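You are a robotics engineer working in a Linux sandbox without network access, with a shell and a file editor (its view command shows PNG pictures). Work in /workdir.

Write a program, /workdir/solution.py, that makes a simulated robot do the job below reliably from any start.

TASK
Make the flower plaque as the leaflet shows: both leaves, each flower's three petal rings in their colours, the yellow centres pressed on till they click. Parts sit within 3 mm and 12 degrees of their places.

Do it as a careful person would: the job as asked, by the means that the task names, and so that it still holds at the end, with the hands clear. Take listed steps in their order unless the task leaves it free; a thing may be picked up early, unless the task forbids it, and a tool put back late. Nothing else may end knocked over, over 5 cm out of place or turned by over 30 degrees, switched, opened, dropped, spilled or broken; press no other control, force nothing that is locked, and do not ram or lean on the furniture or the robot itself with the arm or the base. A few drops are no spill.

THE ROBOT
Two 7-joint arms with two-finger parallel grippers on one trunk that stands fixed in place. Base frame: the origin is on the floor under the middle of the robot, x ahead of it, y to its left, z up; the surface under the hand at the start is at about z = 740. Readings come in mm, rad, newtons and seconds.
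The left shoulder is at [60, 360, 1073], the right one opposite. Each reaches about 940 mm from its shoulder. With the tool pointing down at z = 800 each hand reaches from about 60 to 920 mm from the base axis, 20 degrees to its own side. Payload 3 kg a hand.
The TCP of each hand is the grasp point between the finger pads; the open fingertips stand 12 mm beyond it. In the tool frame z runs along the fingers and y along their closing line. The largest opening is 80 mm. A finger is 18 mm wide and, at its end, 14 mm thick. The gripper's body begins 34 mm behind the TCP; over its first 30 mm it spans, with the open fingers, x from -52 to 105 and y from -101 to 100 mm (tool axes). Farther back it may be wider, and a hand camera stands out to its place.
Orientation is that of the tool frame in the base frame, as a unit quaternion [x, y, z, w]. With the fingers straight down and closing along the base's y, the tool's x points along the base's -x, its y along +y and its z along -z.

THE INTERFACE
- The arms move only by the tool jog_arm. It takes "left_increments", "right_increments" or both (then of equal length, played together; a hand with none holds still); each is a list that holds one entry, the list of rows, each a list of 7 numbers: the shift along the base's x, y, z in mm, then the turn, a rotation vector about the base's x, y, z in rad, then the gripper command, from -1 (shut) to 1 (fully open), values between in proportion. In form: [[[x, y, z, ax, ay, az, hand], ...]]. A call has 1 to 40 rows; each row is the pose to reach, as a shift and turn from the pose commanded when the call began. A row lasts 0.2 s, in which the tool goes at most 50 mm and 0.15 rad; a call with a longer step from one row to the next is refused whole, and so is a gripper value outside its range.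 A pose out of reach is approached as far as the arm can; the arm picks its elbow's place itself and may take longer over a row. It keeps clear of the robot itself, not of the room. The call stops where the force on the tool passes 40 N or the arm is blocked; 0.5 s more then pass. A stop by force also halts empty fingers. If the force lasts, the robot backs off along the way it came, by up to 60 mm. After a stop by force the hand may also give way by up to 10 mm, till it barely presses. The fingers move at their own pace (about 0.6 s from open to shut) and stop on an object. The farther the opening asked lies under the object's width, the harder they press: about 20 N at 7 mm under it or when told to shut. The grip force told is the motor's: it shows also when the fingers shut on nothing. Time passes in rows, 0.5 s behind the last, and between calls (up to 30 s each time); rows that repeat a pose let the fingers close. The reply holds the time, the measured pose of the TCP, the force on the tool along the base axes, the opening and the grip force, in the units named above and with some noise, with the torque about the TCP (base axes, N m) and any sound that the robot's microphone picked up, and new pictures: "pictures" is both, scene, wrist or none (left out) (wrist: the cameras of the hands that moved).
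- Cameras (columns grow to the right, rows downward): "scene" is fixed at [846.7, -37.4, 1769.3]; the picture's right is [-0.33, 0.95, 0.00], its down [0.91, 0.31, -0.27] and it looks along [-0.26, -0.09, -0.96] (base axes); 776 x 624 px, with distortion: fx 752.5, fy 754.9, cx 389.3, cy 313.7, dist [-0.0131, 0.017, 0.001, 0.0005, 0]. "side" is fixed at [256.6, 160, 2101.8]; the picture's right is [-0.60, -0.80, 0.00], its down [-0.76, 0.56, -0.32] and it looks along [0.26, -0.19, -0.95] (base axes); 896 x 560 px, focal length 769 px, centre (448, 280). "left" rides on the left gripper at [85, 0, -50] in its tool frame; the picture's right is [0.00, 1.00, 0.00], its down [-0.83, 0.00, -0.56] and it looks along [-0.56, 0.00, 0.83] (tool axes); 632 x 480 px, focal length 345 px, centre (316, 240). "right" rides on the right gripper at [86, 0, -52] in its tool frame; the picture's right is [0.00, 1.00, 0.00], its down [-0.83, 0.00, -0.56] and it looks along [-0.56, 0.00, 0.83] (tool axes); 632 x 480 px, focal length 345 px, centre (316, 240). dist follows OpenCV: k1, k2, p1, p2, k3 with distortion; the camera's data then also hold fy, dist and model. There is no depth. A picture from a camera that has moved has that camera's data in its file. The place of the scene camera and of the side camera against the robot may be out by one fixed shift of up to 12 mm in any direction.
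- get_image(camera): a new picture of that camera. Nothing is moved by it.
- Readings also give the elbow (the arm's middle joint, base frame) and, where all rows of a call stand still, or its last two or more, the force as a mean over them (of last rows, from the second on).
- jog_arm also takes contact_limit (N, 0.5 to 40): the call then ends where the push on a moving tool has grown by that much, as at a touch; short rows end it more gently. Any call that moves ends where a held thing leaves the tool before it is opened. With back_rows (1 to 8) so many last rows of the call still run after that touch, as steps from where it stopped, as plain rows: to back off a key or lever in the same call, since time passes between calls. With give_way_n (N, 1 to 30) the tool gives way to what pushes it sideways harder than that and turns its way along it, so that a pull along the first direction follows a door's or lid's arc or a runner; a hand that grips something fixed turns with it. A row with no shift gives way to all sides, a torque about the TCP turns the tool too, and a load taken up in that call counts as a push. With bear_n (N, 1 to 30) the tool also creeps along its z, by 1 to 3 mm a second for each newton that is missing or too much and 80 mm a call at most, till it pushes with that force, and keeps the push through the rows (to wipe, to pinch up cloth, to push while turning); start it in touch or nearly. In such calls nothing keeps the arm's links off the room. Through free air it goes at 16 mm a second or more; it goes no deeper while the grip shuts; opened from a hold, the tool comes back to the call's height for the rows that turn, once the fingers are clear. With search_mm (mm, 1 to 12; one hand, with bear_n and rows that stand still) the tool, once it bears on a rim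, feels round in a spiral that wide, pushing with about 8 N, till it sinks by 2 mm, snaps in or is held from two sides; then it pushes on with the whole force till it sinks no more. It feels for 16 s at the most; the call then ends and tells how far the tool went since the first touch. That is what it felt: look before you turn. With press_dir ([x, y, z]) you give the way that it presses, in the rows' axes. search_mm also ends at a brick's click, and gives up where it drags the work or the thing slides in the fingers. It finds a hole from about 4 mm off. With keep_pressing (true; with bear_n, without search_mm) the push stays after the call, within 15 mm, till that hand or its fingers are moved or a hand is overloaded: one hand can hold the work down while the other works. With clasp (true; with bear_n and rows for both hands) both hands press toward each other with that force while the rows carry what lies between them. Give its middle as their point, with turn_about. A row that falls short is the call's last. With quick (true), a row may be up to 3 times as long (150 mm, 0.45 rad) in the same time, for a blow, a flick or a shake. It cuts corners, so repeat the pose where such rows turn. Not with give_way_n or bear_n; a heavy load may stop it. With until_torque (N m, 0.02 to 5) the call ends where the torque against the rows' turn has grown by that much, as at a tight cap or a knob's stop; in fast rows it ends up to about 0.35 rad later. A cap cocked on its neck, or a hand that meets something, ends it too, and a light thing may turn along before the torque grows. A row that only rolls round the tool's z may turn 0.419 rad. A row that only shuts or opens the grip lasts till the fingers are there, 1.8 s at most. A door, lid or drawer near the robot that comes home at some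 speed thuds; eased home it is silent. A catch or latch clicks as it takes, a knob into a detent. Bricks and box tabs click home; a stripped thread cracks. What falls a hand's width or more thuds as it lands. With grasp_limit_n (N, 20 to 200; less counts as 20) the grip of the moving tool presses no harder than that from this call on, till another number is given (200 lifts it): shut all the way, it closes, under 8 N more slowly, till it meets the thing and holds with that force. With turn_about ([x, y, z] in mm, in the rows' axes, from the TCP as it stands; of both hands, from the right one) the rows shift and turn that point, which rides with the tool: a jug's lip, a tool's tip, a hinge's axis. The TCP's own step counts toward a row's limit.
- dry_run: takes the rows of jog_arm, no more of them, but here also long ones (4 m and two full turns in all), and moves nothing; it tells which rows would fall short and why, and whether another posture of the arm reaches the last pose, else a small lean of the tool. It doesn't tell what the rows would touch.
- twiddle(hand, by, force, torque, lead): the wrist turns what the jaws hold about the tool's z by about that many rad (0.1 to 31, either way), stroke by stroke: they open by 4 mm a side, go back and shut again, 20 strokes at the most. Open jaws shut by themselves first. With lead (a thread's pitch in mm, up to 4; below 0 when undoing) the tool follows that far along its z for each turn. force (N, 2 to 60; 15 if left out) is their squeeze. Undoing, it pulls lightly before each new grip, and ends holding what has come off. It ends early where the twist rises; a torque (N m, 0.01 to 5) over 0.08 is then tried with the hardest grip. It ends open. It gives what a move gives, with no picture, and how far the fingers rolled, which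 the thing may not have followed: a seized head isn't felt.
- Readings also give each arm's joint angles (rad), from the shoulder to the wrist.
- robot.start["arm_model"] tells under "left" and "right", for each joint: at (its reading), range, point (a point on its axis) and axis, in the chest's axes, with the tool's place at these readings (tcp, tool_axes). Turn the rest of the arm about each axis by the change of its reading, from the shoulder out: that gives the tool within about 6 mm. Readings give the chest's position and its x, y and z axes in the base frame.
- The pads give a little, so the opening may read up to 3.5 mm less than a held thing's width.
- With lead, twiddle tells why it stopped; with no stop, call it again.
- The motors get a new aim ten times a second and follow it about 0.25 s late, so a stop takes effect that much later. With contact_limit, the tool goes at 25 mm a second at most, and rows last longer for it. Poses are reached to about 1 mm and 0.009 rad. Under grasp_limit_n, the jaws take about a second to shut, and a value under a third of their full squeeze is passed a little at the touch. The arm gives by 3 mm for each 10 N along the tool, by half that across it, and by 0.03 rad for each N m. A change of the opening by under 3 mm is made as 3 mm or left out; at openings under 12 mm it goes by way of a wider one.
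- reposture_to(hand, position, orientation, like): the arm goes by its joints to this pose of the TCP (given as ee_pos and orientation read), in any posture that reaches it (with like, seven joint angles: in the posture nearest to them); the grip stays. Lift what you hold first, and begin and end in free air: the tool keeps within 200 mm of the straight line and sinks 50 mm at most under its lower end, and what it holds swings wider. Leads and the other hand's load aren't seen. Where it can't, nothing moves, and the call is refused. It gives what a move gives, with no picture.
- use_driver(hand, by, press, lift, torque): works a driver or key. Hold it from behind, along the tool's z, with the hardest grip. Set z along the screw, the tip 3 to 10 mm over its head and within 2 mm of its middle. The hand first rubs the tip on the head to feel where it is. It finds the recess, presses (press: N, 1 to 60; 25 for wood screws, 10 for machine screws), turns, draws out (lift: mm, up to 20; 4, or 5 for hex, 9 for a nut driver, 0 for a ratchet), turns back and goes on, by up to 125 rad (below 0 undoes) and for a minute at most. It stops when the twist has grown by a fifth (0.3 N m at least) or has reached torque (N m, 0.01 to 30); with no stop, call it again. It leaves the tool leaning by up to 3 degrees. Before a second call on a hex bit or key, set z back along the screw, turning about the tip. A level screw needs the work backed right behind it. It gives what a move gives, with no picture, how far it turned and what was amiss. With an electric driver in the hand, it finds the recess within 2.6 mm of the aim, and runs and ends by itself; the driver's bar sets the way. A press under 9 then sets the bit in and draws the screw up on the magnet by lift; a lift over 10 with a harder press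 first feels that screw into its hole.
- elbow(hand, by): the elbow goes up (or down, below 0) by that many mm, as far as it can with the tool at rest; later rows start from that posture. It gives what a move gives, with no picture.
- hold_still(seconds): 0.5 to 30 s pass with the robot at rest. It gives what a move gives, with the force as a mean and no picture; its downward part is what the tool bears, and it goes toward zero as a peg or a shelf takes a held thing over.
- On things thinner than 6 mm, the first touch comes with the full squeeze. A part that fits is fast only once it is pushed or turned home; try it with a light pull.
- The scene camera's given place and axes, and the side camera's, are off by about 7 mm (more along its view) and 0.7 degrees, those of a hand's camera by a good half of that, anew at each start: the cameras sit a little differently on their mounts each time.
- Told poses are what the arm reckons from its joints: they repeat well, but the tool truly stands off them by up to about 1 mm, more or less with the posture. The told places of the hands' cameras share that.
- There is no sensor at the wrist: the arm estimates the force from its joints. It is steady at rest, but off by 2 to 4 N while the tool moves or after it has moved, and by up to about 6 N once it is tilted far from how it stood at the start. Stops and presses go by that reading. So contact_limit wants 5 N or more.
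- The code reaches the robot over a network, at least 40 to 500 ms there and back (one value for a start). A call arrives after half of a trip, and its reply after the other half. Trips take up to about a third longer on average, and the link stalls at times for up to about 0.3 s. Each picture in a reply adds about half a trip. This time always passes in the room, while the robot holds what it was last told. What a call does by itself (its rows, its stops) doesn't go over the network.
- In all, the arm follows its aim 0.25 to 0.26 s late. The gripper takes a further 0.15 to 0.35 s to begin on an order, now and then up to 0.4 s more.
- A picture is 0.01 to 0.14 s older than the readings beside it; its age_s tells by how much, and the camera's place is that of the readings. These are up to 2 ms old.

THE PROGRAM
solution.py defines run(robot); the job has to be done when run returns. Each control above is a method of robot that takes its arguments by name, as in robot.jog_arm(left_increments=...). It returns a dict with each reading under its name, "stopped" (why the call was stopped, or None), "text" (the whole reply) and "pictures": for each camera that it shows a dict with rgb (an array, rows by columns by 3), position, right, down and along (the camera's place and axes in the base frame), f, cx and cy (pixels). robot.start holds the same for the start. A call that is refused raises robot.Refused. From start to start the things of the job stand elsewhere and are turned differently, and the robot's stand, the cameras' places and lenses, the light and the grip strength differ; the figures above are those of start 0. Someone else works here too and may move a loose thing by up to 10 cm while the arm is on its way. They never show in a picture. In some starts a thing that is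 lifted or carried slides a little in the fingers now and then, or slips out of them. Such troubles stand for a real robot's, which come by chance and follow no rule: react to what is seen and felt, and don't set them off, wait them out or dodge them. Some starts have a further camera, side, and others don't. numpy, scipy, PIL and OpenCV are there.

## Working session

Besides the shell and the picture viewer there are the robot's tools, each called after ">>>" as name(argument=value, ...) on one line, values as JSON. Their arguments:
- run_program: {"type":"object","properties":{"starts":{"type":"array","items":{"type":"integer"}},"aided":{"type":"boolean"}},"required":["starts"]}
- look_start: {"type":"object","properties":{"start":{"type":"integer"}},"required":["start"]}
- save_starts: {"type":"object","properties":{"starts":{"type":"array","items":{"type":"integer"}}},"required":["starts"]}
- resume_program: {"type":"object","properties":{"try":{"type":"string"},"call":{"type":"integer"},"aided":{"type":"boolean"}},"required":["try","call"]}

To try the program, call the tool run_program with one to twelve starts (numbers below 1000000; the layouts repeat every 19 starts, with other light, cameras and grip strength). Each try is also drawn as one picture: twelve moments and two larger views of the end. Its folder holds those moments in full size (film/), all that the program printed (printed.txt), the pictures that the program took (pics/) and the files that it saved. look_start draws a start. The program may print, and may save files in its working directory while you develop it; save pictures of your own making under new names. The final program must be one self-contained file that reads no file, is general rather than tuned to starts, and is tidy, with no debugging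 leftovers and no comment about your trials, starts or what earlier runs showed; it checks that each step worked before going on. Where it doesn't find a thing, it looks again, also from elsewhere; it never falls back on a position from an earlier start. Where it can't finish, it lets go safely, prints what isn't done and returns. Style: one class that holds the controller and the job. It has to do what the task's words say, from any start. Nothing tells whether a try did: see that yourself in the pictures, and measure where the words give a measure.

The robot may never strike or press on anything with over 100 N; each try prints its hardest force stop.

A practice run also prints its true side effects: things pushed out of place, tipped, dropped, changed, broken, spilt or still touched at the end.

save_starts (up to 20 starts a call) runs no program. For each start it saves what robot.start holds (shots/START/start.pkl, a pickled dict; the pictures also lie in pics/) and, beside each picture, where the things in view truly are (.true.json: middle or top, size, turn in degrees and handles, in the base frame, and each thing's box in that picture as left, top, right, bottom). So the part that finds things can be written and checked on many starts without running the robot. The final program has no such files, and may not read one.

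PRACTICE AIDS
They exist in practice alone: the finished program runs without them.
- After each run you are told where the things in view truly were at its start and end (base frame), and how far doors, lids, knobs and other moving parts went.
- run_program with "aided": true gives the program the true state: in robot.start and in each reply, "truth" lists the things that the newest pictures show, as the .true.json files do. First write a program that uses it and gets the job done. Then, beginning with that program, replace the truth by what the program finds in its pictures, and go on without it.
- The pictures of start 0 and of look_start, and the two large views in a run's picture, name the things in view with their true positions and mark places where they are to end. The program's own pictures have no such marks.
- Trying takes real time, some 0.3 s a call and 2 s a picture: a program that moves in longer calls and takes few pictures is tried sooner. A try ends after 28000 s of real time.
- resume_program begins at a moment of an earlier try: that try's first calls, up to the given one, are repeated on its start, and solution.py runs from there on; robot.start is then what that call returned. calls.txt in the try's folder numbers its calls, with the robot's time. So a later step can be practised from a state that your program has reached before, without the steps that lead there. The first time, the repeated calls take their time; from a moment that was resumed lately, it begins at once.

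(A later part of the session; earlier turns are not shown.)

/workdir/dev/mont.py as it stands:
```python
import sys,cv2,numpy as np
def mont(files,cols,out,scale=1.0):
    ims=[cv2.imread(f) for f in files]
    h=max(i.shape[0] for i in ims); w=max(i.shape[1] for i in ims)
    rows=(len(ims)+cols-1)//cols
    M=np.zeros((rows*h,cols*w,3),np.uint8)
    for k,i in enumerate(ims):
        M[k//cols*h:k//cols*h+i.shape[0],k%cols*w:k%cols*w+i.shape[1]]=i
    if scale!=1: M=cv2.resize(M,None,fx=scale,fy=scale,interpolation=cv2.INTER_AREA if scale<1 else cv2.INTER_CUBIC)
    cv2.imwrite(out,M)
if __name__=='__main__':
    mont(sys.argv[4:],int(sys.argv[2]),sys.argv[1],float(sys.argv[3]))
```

>>> run_program(starts=[0], aided=true)

```text
start 0: the program ran to its end; ended at 98 s after 62 calls; force stops 0; side effects: none; picture: runs/002_start0/film.png
truly, at the start (base frame, mm): die-cut leaf middle [768.0, -75.0, 757.0], turned -87.0 degrees; die-cut leaf middle [768.0, -185.0, 757.0], turned -94.0 degrees; large pink petal ring middle [676.0, -397.0, 754.0], turned -3.0 degrees; large cream petal ring middle [763.0, 155.0, 754.0], turned -6.0 degrees; large purple petal ring middle [726.0, 41.0, 754.0], turned 172.0 degrees; medium cream petal ring middle [529.0, -85.0, 750.0], turned 110.0 degrees; medium purple petal ring middle [642.0, -322.0, 753.0], turned 55.0 degrees; medium pink petal ring middle [785.0, -396.0, 753.0], turned -58.0 degrees; small purple petal ring middle [814.0, -270.0, 752.0], turned 113.0 degrees; small pink petal ring middle [526.0, 42.0, 746.0], turned 160.0 degrees; small cream petal ring middle [608.0, -402.0, 752.0], turned -4.0 degrees; flower centre middle [577.0, -273.0, 755.0], turned -2.0 degrees; flower centre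 middle [547.0, 166.0, 755.0], turned -32.0 degrees; flower centre middle [619.0, 75.0, 755.0], turned -161.0 degrees; tag-shaped plaque middle [663.0, -130.0, 765.0], turned -90.0 degrees; flower project board middle [675.0, -130.0, 748.0], turned -90.0 degrees
truly, at the end (base frame, mm): die-cut leaf middle [768.0, -75.0, 757.0], turned -87.0 degrees; die-cut leaf middle [768.0, -185.0, 757.0], turned -94.0 degrees; large pink petal ring middle [676.0, -397.0, 754.0], turned -3.0 degrees; large cream petal ring middle [763.0, 155.0, 754.0], turned -6.0 degrees; large purple petal ring middle [726.0, 41.0, 754.0], turned 172.0 degrees; medium cream petal ring middle [529.0, -85.0, 750.0], turned 110.0 degrees; medium purple petal ring middle [642.0, -322.0, 753.0], turned 55.0 degrees; medium pink petal ring middle [785.0, -396.0, 753.0], turned -58.0 degrees; small purple petal ring middle [814.0, -270.0, 752.0], turned 113.0 degrees; small pink petal ring middle [526.0, 42.0, 746.0], turned 160.0 degrees; small cream petal ring middle [608.0, -402.0, 752.0], turned -4.0 degrees; flower centre middle [577.0, -273.0, 755.0], turned -2.0 degrees; flower centre middle [547.0, 166.0, 755.0], turned -32.0 degrees; flower centre middle [619.0, 75.0, 755.0], turned -161.0 degrees; tag-shaped plaque middle [663.0, -130.0, 765.0], turned -90.0 degrees; flower project board middle [675.0, -130.0, 748.0], turned -90.0 degrees
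4(-210.0), 880] [812.8, -210.7, 879.9] None
right [np.float64(823.0), np.float64(-220.0), 820] [823.3, -220.2, 820.1] None
right [np.float64(823.0), np.float64(-130.0), 820] [822.5, -130.0, 819.9] None
right [np.float64(823.0), np.float64(-40.0), 820] [821.5, -96.8, 819.6] None
right [np.float64(663.0), np.float64(-130.0), 900] [661.3, -187.2, 899.7] None
right [np.float64(663.0), np.float64(-130.0), 830] [661.5, -186.6, 830.0] None
right [np.float64(663.0), np.float64(-130.0), 850] [661.7, -186.9, 849.7] None
right [np.float64(663.0), np.float64(-130.0), 830] [662.1, -186.9, 830.0] None
right [np.float64(663.0), np.float64(-130.0), 830] [662.1, -186.9, 830.0] None
right [np.float64(663.0), np.float64(-130.0), 810] [661.0, -187.0, 810.0] None
right [np.float64(663.0), np.float64(-130.0), 830] [661.8, -186.9, 829.9] None
right [np.float64(663.0), np.float64(-190.0), 830] [661.3, -247.4, 829.9] None
right [np.float64(663.0), np.float64(-190.0), 810] [661.9, -247.2, 809.8] None
right [np.float64(663.0), np.float64(-190.0), 830] [661.6, -247.1, 830.3] None
right [np.float64(663.0), np.float64(-70.0), 830] [661.1, -126.7, 830.0] None
right [np.float64(663.0), np.float64(-70.0), 810] [661.1, -126.8, 810.1] None
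right [np.float64(663.0), np.float64(-70.0), 830] [661.2, -127.2, 830.3] None
right [768, -75, 830] [766.6, -132.4, 829.7] None
right [768, -75, 785] [766.3, -132.2, 784.9] None
right [768, -75, 830] [766.8, -131.7, 830.0] None
right [768, -185, 830] [766.2, -242.1, 830.1] None
right [768, -185, 785] [766.8, -241.8, 784.8] None
right [768, -185, 830] [766.6, -241.9, 829.9] None
right [726, 41, 830] [724.3, -15.7, 830.1] None
right [726, 41, 785] [724.4, -15.8, 784.7] None
right [726, 41, 830] [724.5, -15.8, 830.2] None
right [619, 75, 830] [617.5, 17.9, 829.8] None
right [619, 75, 785] [617.4, 17.6, 784.6] None
right [619, 75, 830] [617.7, 17.8, 830.0] None
right [529, -85, 830] [527.5, -142.1, 830.1] None
right [529, -85, 785] [527.3, -141.4, 785.3] None
right [529, -85, 830] [527.2, -141.8, 830.3] None
right [577, -273, 830] [575.6, -330.2, 830.2] None
right [577, -273, 785] [575.5, -330.0, 785.2] None
right [577, -273, 830] [575.2, -329.9, 829.8] None
right [642, -322, 830] [640.6, -379.2, 829.9] None
right [642, -322, 785] [640.3, -379.0, 785.0] None
right [642, -322, 830] [640.4, -379.1, 830.3] None
right [608, -402, 830] [606.5, -459.3, 830.3] None
right [608, -402, 785] [606.5, -459.0, 785.1] None
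right [608, -402, 830] [606.4, -459.1, 830.1] None
```

```bash
cd /workdir; ls runs/002_start0 runs/002_start0/pics | head -80; head -50 runs/002_start0/printed.txt | cut -c1-400; head -8 runs/002_start0/calls.txt
```

```text
runs/002_start0:
calls.txt
film
film.png
lf0.pkl
lf1.pkl
lf2.pkl
lf3.pkl
lf4.pkl
lf5.pkl
pics
pl0.pkl
pl1.pkl
pl10.pkl
pl11.pkl
pl2.pkl
pl3.pkl
pl4.pkl
pl5.pkl
pl6.pkl
pl7.pkl
pl8.pkl
pl9.pkl
printed.txt
solution.py

runs/002_start0/pics:
000_left.json
000_left.png
000_right.json
000_right.png
000_scene.json
000_scene.png
000_side.json
000_side.png
004_right.json
004_right.png
006_right.json
006_right.png
009_right.json
009_right.png
011_right.json
011_right.png
014_right.json
014_right.png
016_right.json
016_right.png
021_right.json
021_right.png
026_right.json
026_right.png
031_right.json
031_right.png
036_right.json
036_right.png
041_right.json
041_right.png
046_right.json
046_right.png
051_right.json
051_right.png
056_right.json
056_right.png
061_right.json
061_right.png
066_right.json
066_right.png
071_right.json
071_right.png
076_right.json
076_right.png
left [450, 450, 1050] [449.9, 449.6, 1049.6] None
right [np.float64(763.0), np.float64(-130.0), 950] [762.3, -130.0, 949.7] None
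taken dict_keys(['stopped', 'text', 'taken', 'truth', 'pictures'])
right [np.float64(813.0), np.float64(-80.0), 900] [812.7, -79.9, 899.7] None
right [np.float64(813.0), np.float64(-210.0), 880] [812.8, -210.7, 879.9] None
right [np.float64(823.0), np.float64(-220.0), 820] [823.3, -220.2, 820.1] None
right [np.float64(823.0), np.float64(-130.0), 820] [822.5, -130.0, 819.9] None
right [np.float64(823.0), np.float64(-40.0), 820] [821.5, -96.8, 819.6] None
right [np.float64(663.0), np.float64(-130.0), 900] [661.3, -187.2, 899.7] None
right [np.float64(663.0), np.float64(-130.0), 830] [661.5, -186.6, 830.0] None
right [np.float64(663.0), np.float64(-130.0), 850] [661.7, -186.9, 849.7] None
right [np.float64(663.0), np.float64(-130.0), 830] [662.1, -186.9, 830.0] None
right [np.float64(663.0), np.float64(-130.0), 830] [662.1, -186.9, 830.0] None
right [np.float64(663.0), np.float64(-130.0), 810] [661.0, -187.0, 810.0] None
right [np.float64(663.0), np.float64(-130.0), 830] [661.8, -186.9, 829.9] None
right [np.float64(663.0), np.float64(-190.0), 830] [661.3, -247.4, 829.9] None
right [np.float64(663.0), np.float64(-190.0), 810] [661.9, -247.2, 809.8] None
right [np.float64(663.0), np.float64(-190.0), 830] [661.6, -247.1, 830.3] None
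right [np.float64(663.0), np.float64(-70.0), 830] [661.1, -126.7, 830.0] None
right [np.float64(663.0), np.float64(-70.0), 810] [661.1, -126.8, 810.1] None
right [np.float64(663.0), np.float64(-70.0), 830] [661.2, -127.2, 830.3] None
right [768, -75, 830] [766.6, -132.4, 829.7] None
right [768, -75, 785] [766.3, -132.2, 784.9] None
right [768, -75, 830] [766.8, -131.7, 830.0] None
right [768, -185, 830] [766.2, -242.1, 830.1] None
right [768, -185, 785] [766.8, -241.8, 784.8] None
right [768, -185, 830] [766.6, -241.9, 829.9] None
right [726, 41, 830] [724.3, -15.7, 830.1] None
right [726, 41, 785] [724.4, -15.8, 784.7] None
right [726, 41, 830] [724.5, -15.8, 830.2] None
right [619, 75, 830] [617.5, 17.9, 829.8] None
right [619, 75, 785] [617.4, 17.6, 784.6] None
right [619, 75, 830] [617.7, 17.8, 830.0] None
right [529, -85, 830] [527.5, -142.1, 830.1] None
right [529, -85, 785] [527.3, -141.4, 785.3] None
right [529, -85, 830] [527.2, -141.8, 830.3] None
right [577, -273, 830] [575.6, -330.2, 830.2] None
right [577, -273, 785] [575.5, -330.0, 785.2] None
right [577, -273, 830] [575.2, -329.9, 829.8] None
right [642, -322, 830] [640.6, -379.2, 829.9] None
right [642, -322, 785] [640.3, -379.0, 785.0] None
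right [642, -322, 830] [640.4, -379.1, 830.3] None
right [608, -402, 830] [606.5, -459.3, 830.3] None
right [608, -402, 785] [606.5, -459.0, 785.1] None
right [608, -402, 830] [606.4, -459.1, 830.1] None
1 2.4 s jog_arm
2 5.4 s jog_arm
3 5.9 s get_image
4 8.2 s jog_arm
5 8.7 s get_image
6 11.2 s jog_arm
7 11.7 s get_image
8 13.7 s jog_arm
```

```bash
cd /workdir; R=runs/002_start0/pics; python3 dev/mont.py dev/m1.png 2 1.5 $R/{004,006,009,011}_right.png;  python3 dev/mont.py dev/m2.png 2 1.5 $R/{021,026,031,036}_right.png; python3 dev/mont.py dev/m3.png 2 1.5 $R/{041,046,051,056}_right.png
```

```text
(no output)
```

View /workdir/dev/m1.png

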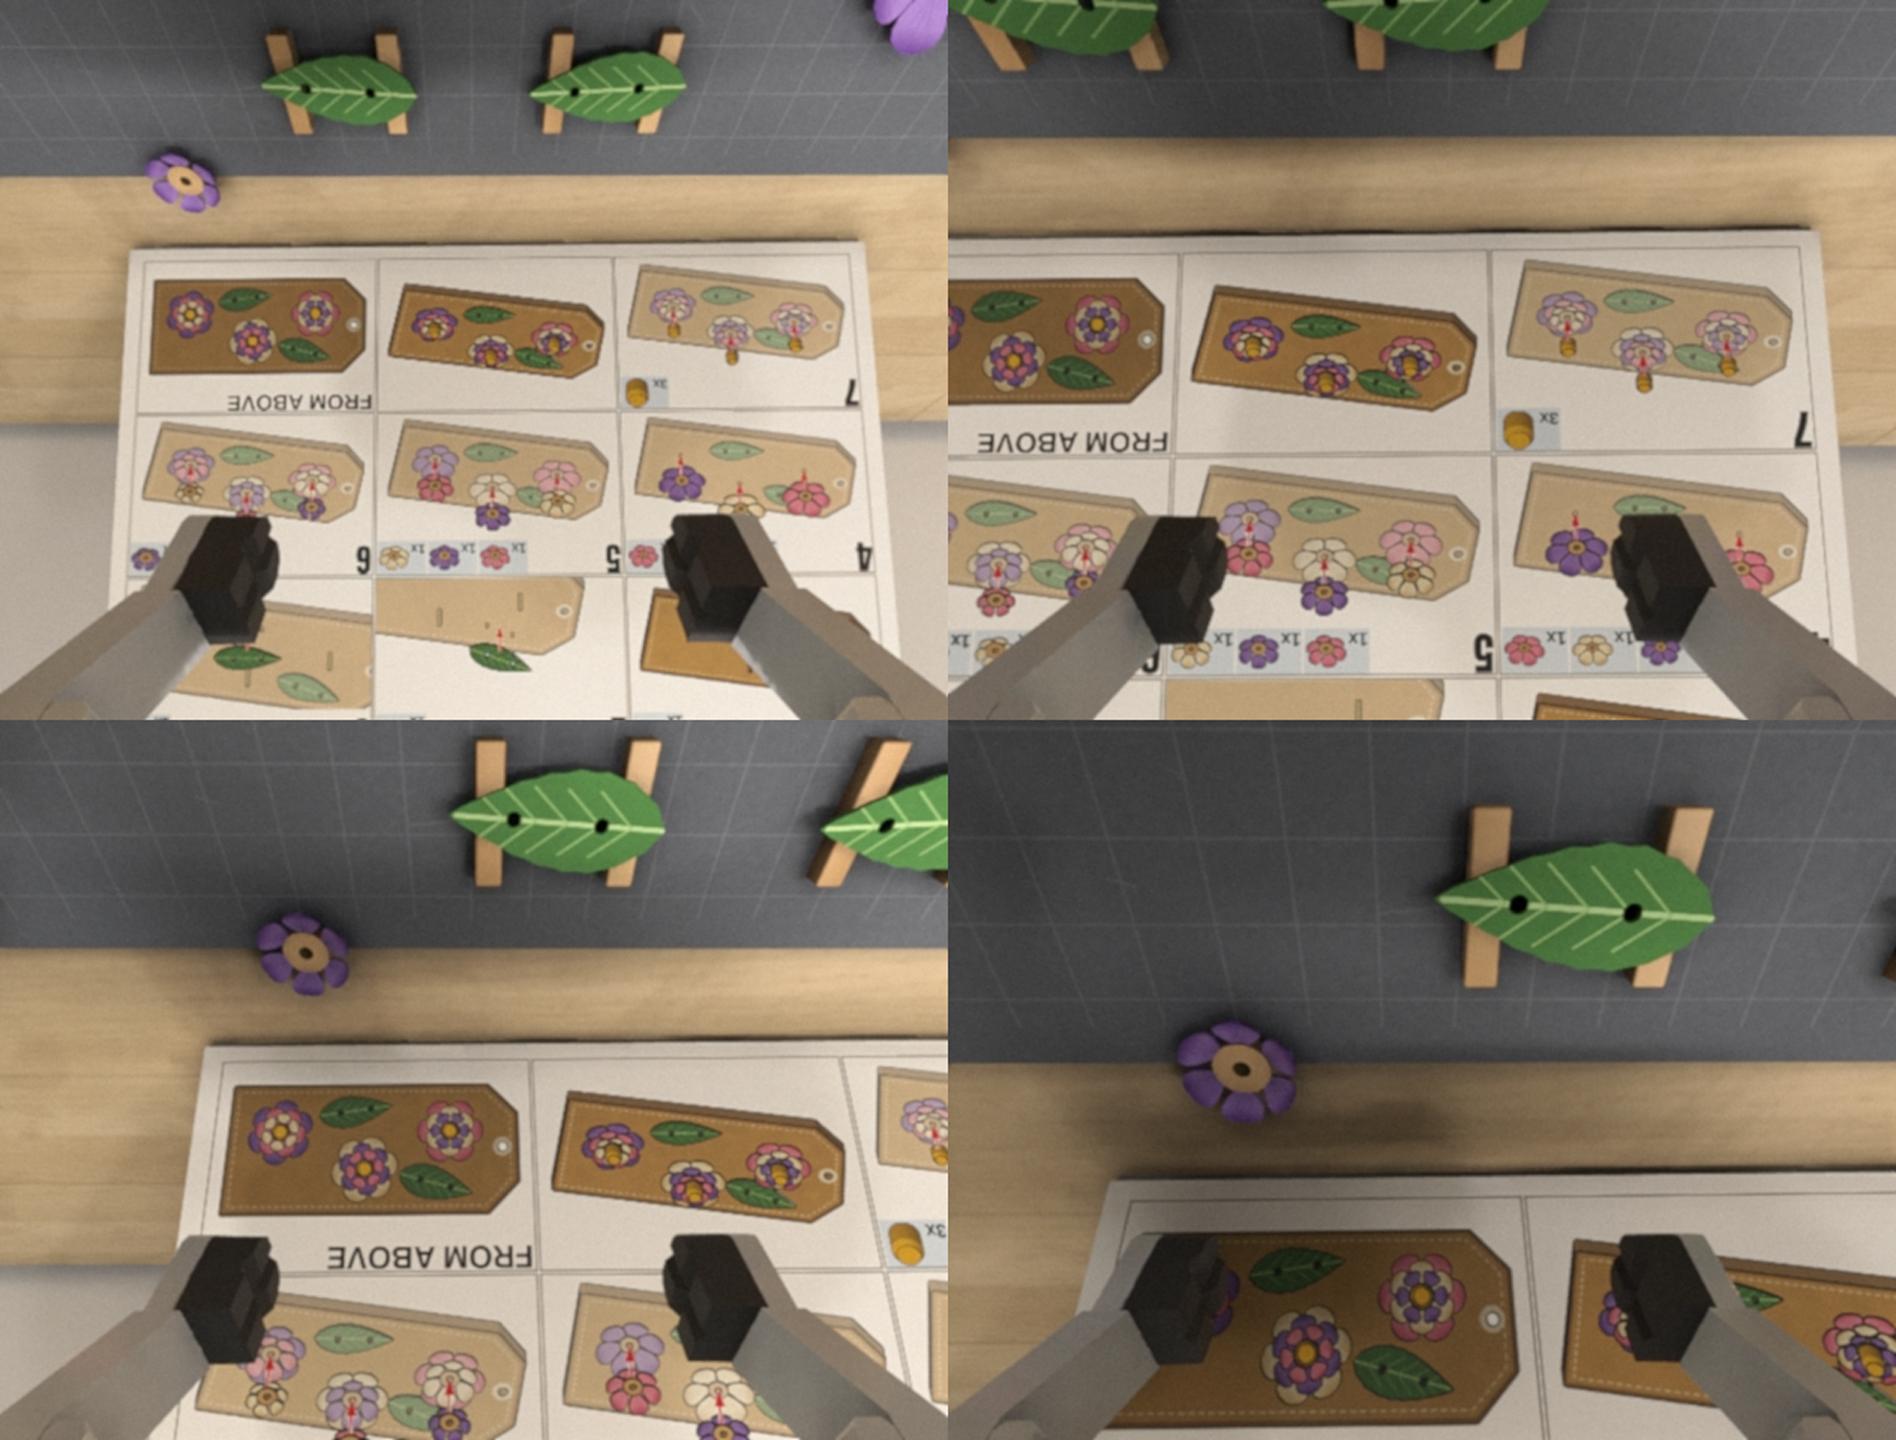

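View /workdir/dev/m2.png

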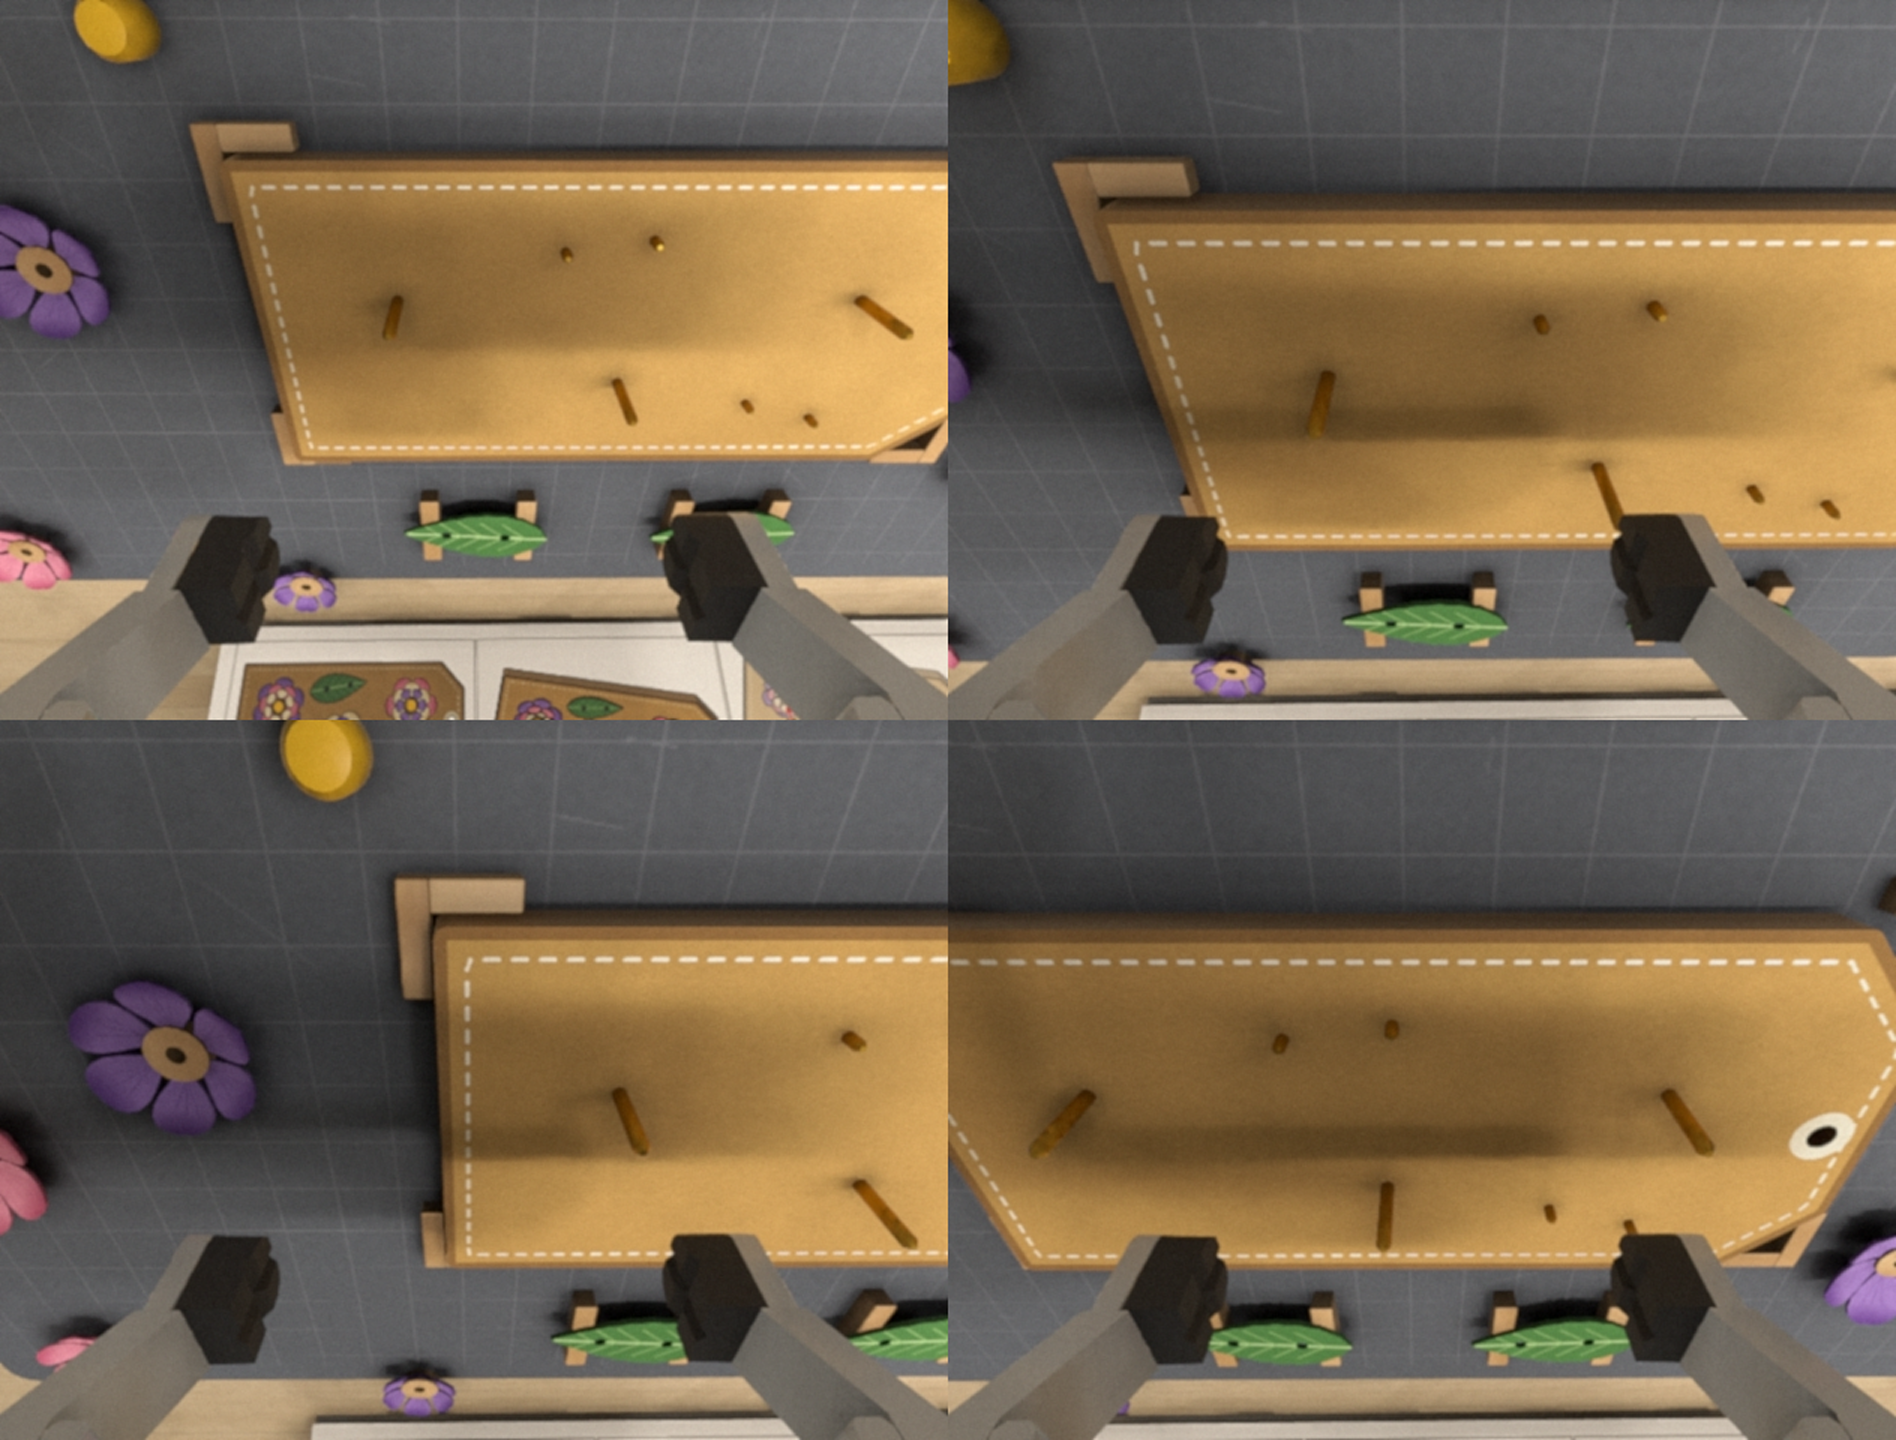

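```bash
cd /workdir; R=runs/002_start0/pics; python3 - <<'E'
import cv2,numpy as np
R='runs/002_start0/pics/'
a=cv2.imread(R+'009_right.png')[230:345,135:365]
b=cv2.imread(R+'011_right.png')[330:480,150:400]
a=cv2.resize(cv2.rotate(a,cv2.ROTATE_180),None,fx=6,fy=6,interpolation=cv2.INTER_CUBIC)
b=cv2.resize(cv2.rotate(b,cv2.ROTATE_180),None,fx=5.52,fy=5.52,interpolation=cv2.INTER_CUBIC)
b=np.clip(b*1.6,0,255).astype(np.uint8)
cv2.imwrite('dev/m4.png',np.vstack([a,b[:,:a.shape[1]]]))
E
```

```text
(no output)
```

View /workdir/dev/m4.png

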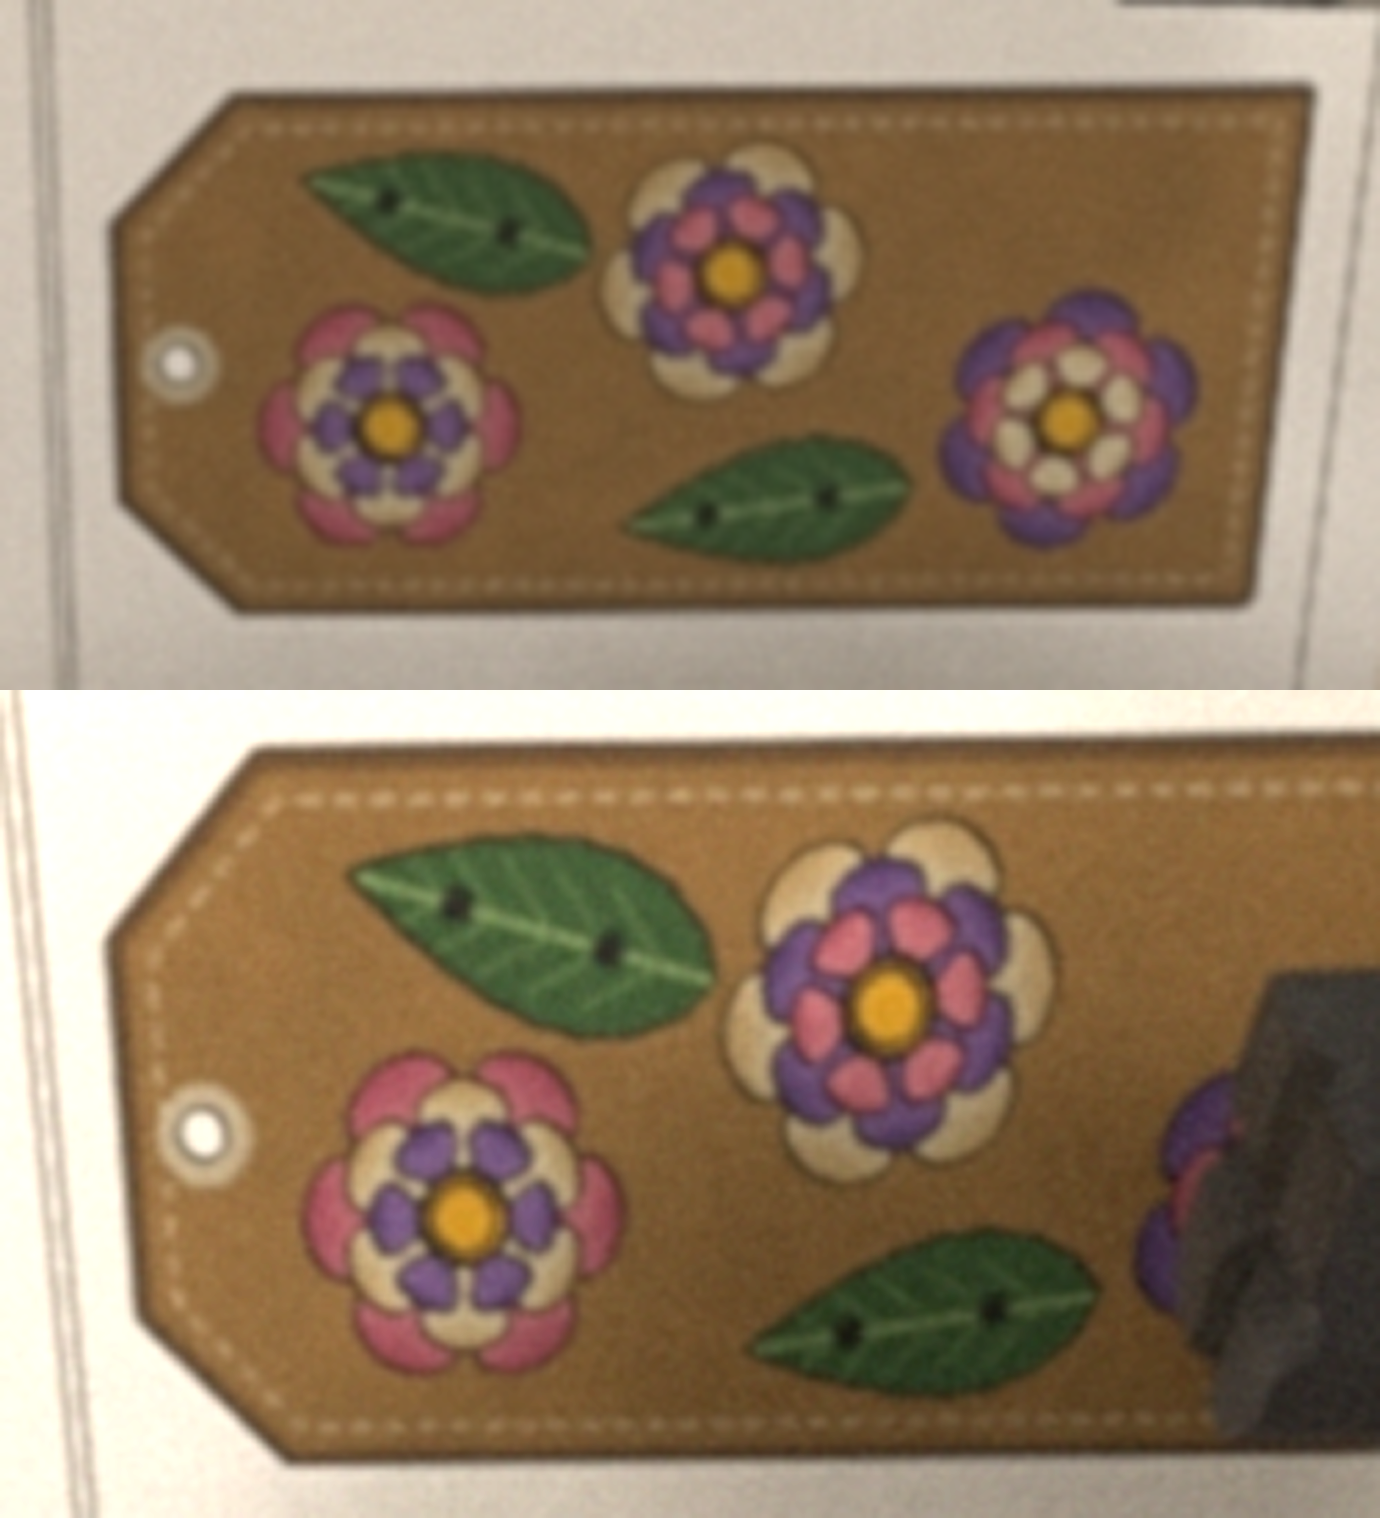

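```bash
cd /workdir; R=runs/002_start0/pics; python3 dev/mont.py dev/m3.png 3 1 $R/{041,046,051,056,061,066,071,076,014}_right.png
```

```text
(no output)
```

View /workdir/dev/m3.png

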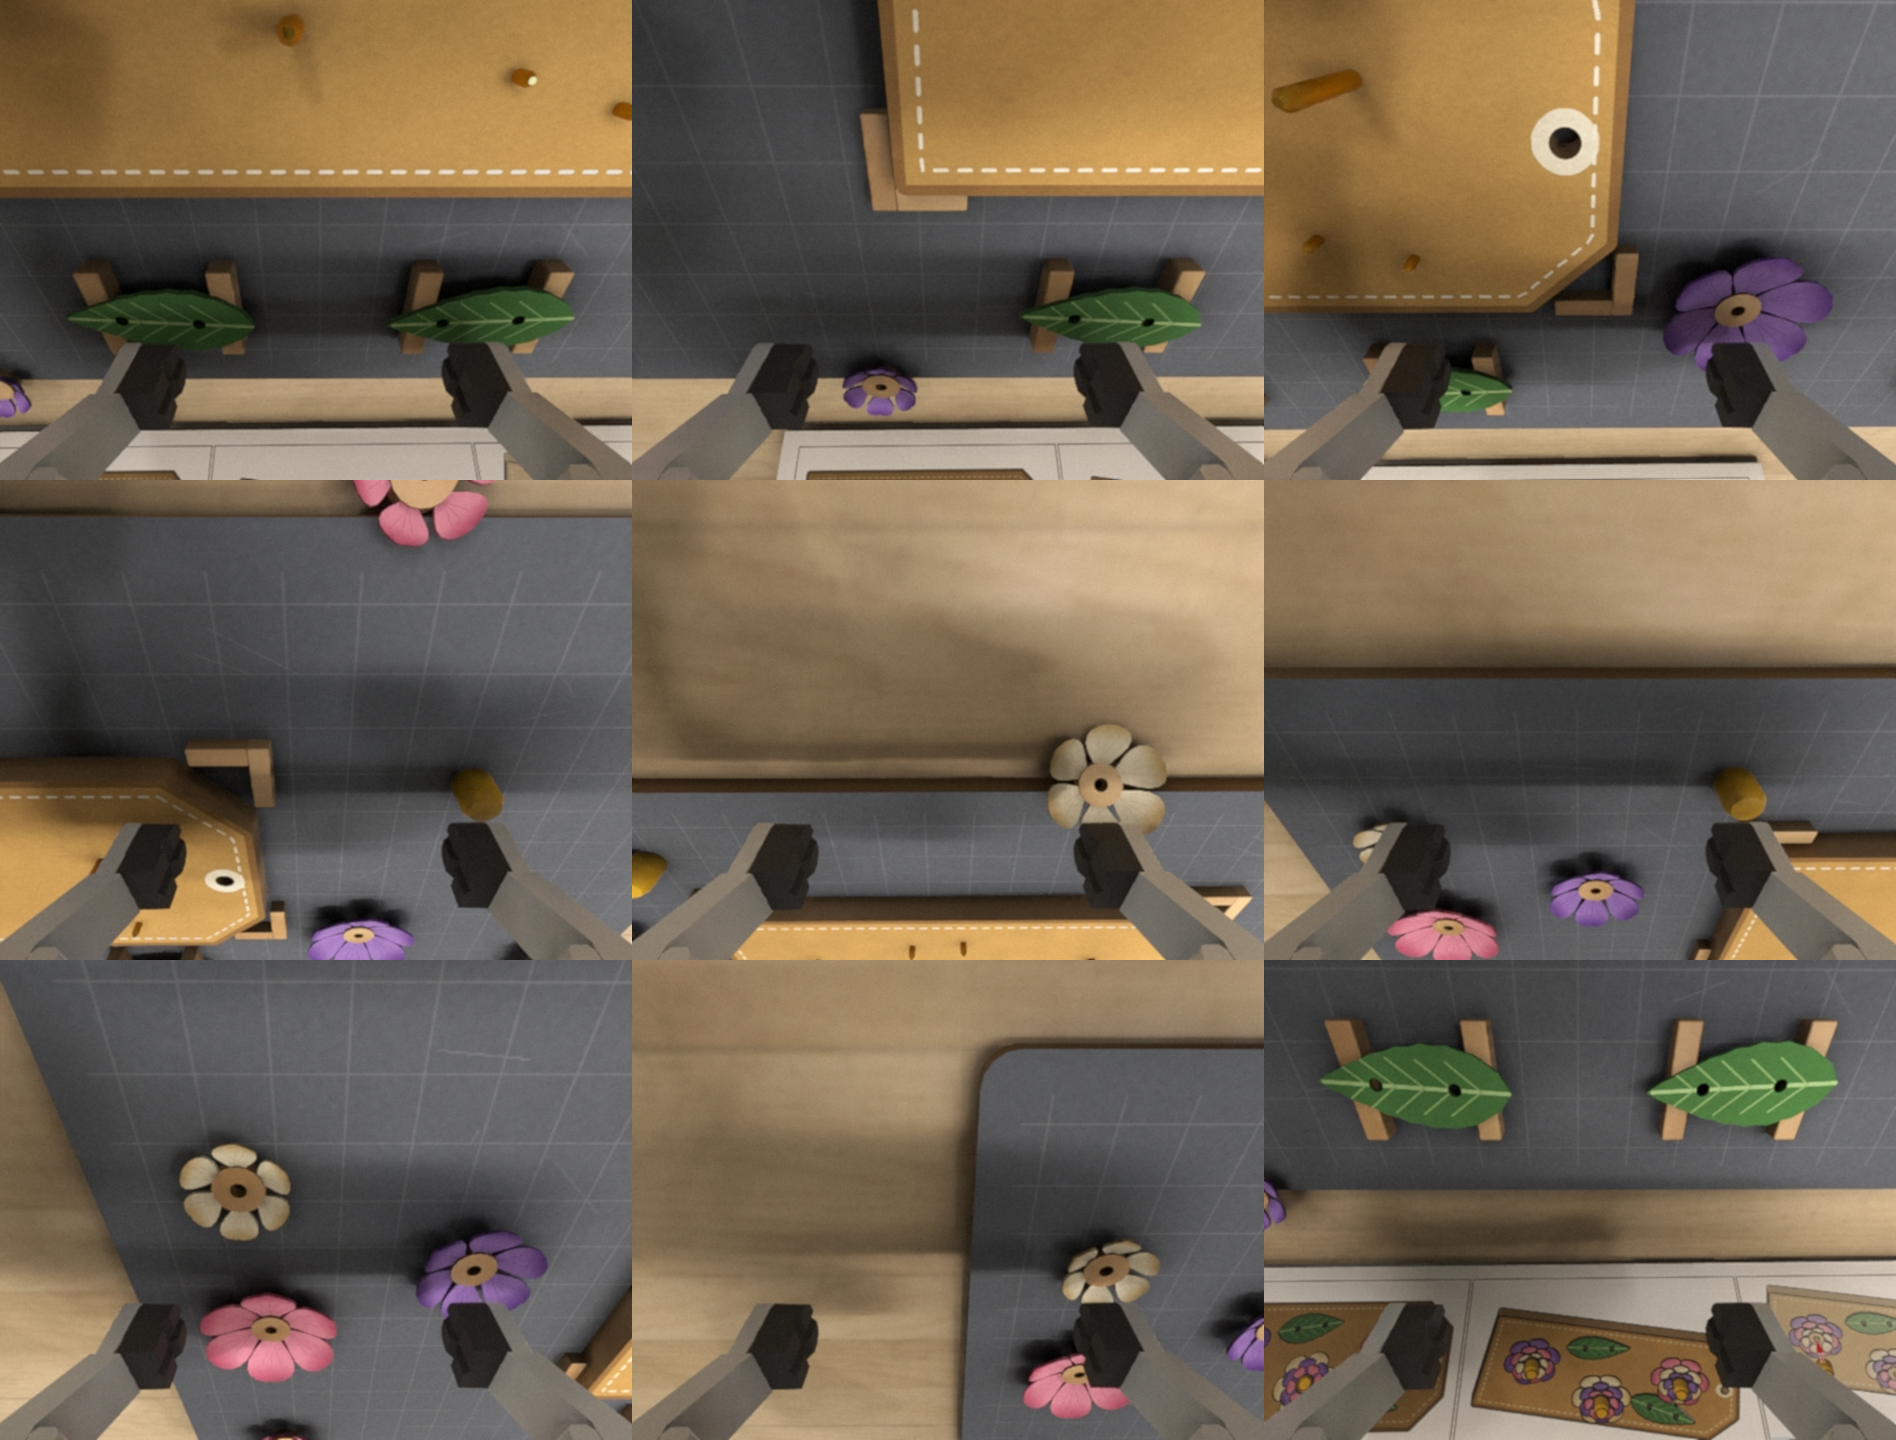

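```bash
cd /workdir; python3 - <<'E'
import json,pickle,numpy as np
from scipy.spatial.transform import Rotation as Rot
np.set_printoptions(precision=3,suppress=True,linewidth=200)
for s in range(19):
    d=pickle.load(open(f'/workdir/shots/{s}/start.pkl','rb'))
    o=[]
    for h in('left','right'):
        p=d['pictures'][h]; R=Rot.from_quat(d[h+'_orientation']).as_matrix()
        o+=[R.T@(p['position']-d[h+'_ee_pos']),R.T@p['along'],p['f'],p['cx'],p['cy'],p['rgb'].shape,p.get('dist'),d[h+'_orientation']]
    print(s,*o[:8]); print('  ',*o[8:], d['pictures']['scene']['f'],d['pictures']['scene']['rgb'].shape)
E
```

```text
0 [ 85.4     0.171 -50.5  ] [-0.562 -0.001  0.827] 345.3 316.0 240.0 (480, 632, 3) None [-0.001, 1.0, 0.0, 0.0]
   [ 86.6   0.1 -50.9] [-0.562  0.     0.827] 345.3 316.0 240.0 (480, 632, 3) None [0.0, 1.0, 0.0, 0.0] 752.5 (624, 776, 3)
1 [ 86.6   0.4 -52.3] [-0.562 -0.     0.827] 345.3 316.0 240.0 (480, 632, 3) None [0.0, 1.0, 0.0, 0.0]
   [ 86.9  -0.2 -51. ] [-0.562 -0.     0.827] 345.3 316.0 240.0 (480, 632, 3) None [0.0, 1.0, 0.0, 0.0] 823.9 (624, 776, 3)
2 [ 87.6   0.  -51.8] [-0.563 -0.001  0.826] 345.3 316.0 240.0 (480, 632, 3) None [0.0, 1.0, 0.0, 0.0]
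   [ 86.601  -0.427 -50.9  ] [-0.563 -0.002  0.827] 345.3 316.0 240.0 (480, 632, 3) None [-0.001, 1.0, 0.0, 0.0] 688.2 (624, 776, 3)
3 [ 85.9  -0.1 -52.7] [-0.561 -0.001  0.828] 345.3 316.0 240.0 (480, 632, 3) None [0.0, 1.0, 0.0, 0.0]
   [ 86.301   0.    -50.427] [-0.563 -0.001  0.827] 345.3 316.0 240.0 (480, 632, 3) None [0.0, 1.0, 0.0, -0.001] 702.7 (624, 776, 3)
4 [ 86.599   0.373 -52.3  ] [-0.563 -0.002  0.826] 345.3 316.0 240.0 (480, 632, 3) None [-0.001, 1.0, 0.0, 0.0]
   [ 86.6     0.173 -51.1  ] [-0.563 -0.001  0.827] 345.3 316.0 240.0 (480, 632, 3) None [-0.001, 1.0, 0.0, 0.0] 649.9 (624, 776, 3)
5 [ 86.2   0.4 -52.2] [-0.564  0.     0.826] 345.3 316.0 240.0 (480, 632, 3) None [0.0, 1.0, 0.0, 0.0]
   [ 86.4   0.5 -50.7] [-0.564  0.001  0.826] 345.3 316.0 240.0 (480, 632, 3) None [0.0, 1.0, 0.0, 0.0] 690.5 (624, 776, 3)
6 [ 86.1  -0.1 -52.2] [-0.562  0.001  0.827] 345.3 316.0 240.0 (480, 632, 3) None [0.0, 1.0, 0.0, 0.0]
   [ 84.6  -0.2 -48.9] [-0.561  0.001  0.828] 345.3 316.0 240.0 (480, 632, 3) None [0.0, 1.0, 0.0, 0.0] 639.3 (624, 776, 3)
7 [ 86.601  -0.227 -52.6  ] [-0.562 -0.001  0.827] 345.3 316.0 240.0 (480, 632, 3) None [-0.001, 1.0, 0.0, 0.0]
   [ 86.302  -0.342 -51.228] [-0.562  0.     0.827] 345.3 316.0 240.0 (480, 632, 3) None [0.002, 1.0, 0.001, -0.001] 765.1 (624, 776, 3)
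8 [ 86.399   0.573 -52.4  ] [-0.56  -0.001  0.828] 345.3 316.0 240.0 (480, 632, 3) None [-0.001, 1.0, 0.0, 0.0]
   [ 86.603   0.628 -50.626] [-0.561 -0.002  0.828] 345.3 316.0 240.0 (480, 632, 3) None [0.001, 1.0, 0.001, -0.001] 751.2 (624, 776, 3)
9 [ 86.9   0.  -52.8] [-0.562  0.002  0.827] 345.3 316.0 240.0 (480, 632, 3) None [0.0, 1.0, 0.0, 0.0]
   [ 86.9  -0.1 -50.9] [-0.561  0.001  0.828] 345.3 316.0 240.0 (480, 632, 3) None [0.0, 1.0, 0.0, 0.0] 791.1 (624, 776, 3)
10 [ 86.9     0.174 -52.4  ] [-0.562  0.     0.827] 345.3 316.0 240.0 (480, 632, 3) None [-0.001, 1.0, 0.0, 0.0]
   [ 86.5  -0.4 -51.2] [-0.562  0.001  0.827] 345.3 316.0 240.0 (480, 632, 3) None [0.0, 1.0, 0.0, 0.0] 733.9 (624, 776, 3)
11 [ 86.      0.072 -52.2  ] [-0.563 -0.001  0.827] 345.3 316.0 240.0 (480, 632, 3) None [-0.001, 1.0, 0.0, 0.0]
   [ 86.    0.3 -50.8] [-0.563 -0.001  0.826] 345.3 316.0 240.0 (480, 632, 3) None [0.0, 1.0, 0.0, 0.0] 637.2 (624, 776, 3)
12 [ 86.7    -0.127 -52.6  ] [-0.562 -0.     0.827] 345.3 316.0 240.0 (480, 632, 3) None [-0.001, 1.0, 0.0, 0.0]
   [ 86.601  -0.159 -51.399] [-0.561  0.001  0.828] 345.3 316.0 240.0 (480, 632, 3) None [-0.002, 1.0, -0.002, 0.0] 709.5 (624, 776, 3)
13 [ 86.801  -0.326 -52.8  ] [-0.561 -0.001  0.827] 345.3 316.0 240.0 (480, 632, 3) None [-0.001, 1.0, 0.0, 0.0]
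   [ 86.5  -0.7 -50.9] [-0.563 -0.001  0.827] 345.3 316.0 240.0 (480, 632, 3) None [0.0, 1.0, 0.0, 0.0] 746.1 (624, 776, 3)
14 [ 85.996   0.2   -52.272] [-0.56  -0.001  0.828] 345.3 316.0 240.0 (480, 632, 3) None [0.0, 1.0, 0.0, 0.001]
   [ 86.5     0.473 -50.427] [-0.561 -0.001  0.828] 345.3 316.0 240.0 (480, 632, 3) None [-0.001, 1.0, 0.0, -0.001] 737.2 (624, 776, 3)
15 [ 86.304  -0.373 -52.027] [-0.562  0.001  0.827] 345.3 316.0 240.0 (480, 632, 3) None [0.001, 1.0, 0.0, -0.001]
   [ 86.     -0.128 -51.2  ] [-0.562 -0.     0.827] 345.3 316.0 240.0 (480, 632, 3) None [-0.001, 1.0, 0.0, 0.0] 823.9 (624, 776, 3)
16 [ 86.805  -0.105 -52.426] [-0.562  0.002  0.827] 345.3 316.0 240.0 (480, 632, 3) None [0.0, 1.0, -0.001, -0.001]
   [ 87.   -0.1 -50.7] [-0.562  0.001  0.827] 345.3 316.0 240.0 (480, 632, 3) None [0.0, 1.0, 0.0, 0.0] 780.0 (624, 776, 3)
17 [ 86.4  -0.2 -52.4] [-0.562  0.001  0.827] 345.3 316.0 240.0 (480, 632, 3) None [0.0, 1.0, 0.0, 0.0]
   [ 86.302  -0.302 -50.727] [-0.563  0.003  0.826] 345.3 316.0 240.0 (480, 632, 3) None [0.0, 1.0, -0.001, -0.001] 788.9 (624, 776, 3)
18 [ 86.2  -0.4 -52.6] [-0.562 -0.     0.828] 345.3 316.0 240.0 (480, 632, 3) None [0.0, 1.0, 0.0, 0.0]
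   [ 85.902   0.002 -50.728] [-0.563 -0.001  0.827] 345.3 316.0 240.0 (480, 632, 3) None [0.0, 1.0, 0.001, -0.001] 762.8 (624, 776, 3)
```

>>> save_starts(starts=[19,20,21,22,38,39,57,100,101,102,1003,1004,5005,5006,77777])

```text
shots/19: start.pkl, pics/000_scene.true.json, pics/000_right.true.json, pics/000_left.true.json, pics/000_side.true.json
shots/20: start.pkl, pics/000_scene.true.json, pics/000_right.true.json, pics/000_left.true.json, pics/000_side.true.json
shots/21: start.pkl, pics/000_scene.true.json, pics/000_right.true.json, pics/000_left.true.json, pics/000_side.true.json
shots/22: start.pkl, pics/000_scene.true.json, pics/000_right.true.json, pics/000_left.true.json, pics/000_side.true.json
shots/38: start.pkl, pics/000_scene.true.json, pics/000_right.true.json, pics/000_left.true.json, pics/000_side.true.json
shots/39: start.pkl, pics/000_scene.true.json, pics/000_right.true.json, pics/000_left.true.json, pics/000_side.true.json
shots/57: start.pkl, pics/000_scene.true.json, pics/000_right.true.json, pics/000_left.true.json, pics/000_side.true.json
shots/100: start.pkl, pics/000_scene.true.json, pics/000_right.true.json, pics/000_left.true.json, pics/000_side.true.json
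shots/101: start.pkl, pics/000_scene.true.json, pics/000_right.true.json, pics/000_left.true.json, pics/000_side.true.json
shots/102: start.pkl, pics/000_scene.true.json, pics/000_right.true.json, pics/000_left.true.json, pics/000_side.true.json
shots/1003: start.pkl, pics/000_scene.true.json, pics/000_right.true.json, pics/000_left.true.json, pics/000_side.true.json
shots/1004: start.pkl, pics/000_scene.true.json, pics/000_right.true.json, pics/000_left.true.json, pics/000_side.true.json
shots/5005: start.pkl, pics/000_scene.true.json, pics/000_right.true.json, pics/000_left.true.json, pics/000_side.true.json
shots/5006: start.pkl, pics/000_scene.true.json, pics/000_right.true.json, pics/000_left.true.json, pics/000_side.true.json
shots/77777: start.pkl, pics/000_scene.true.json, pics/000_right.true.json, pics/000_left.true.json, pics/000_side.true.json
```

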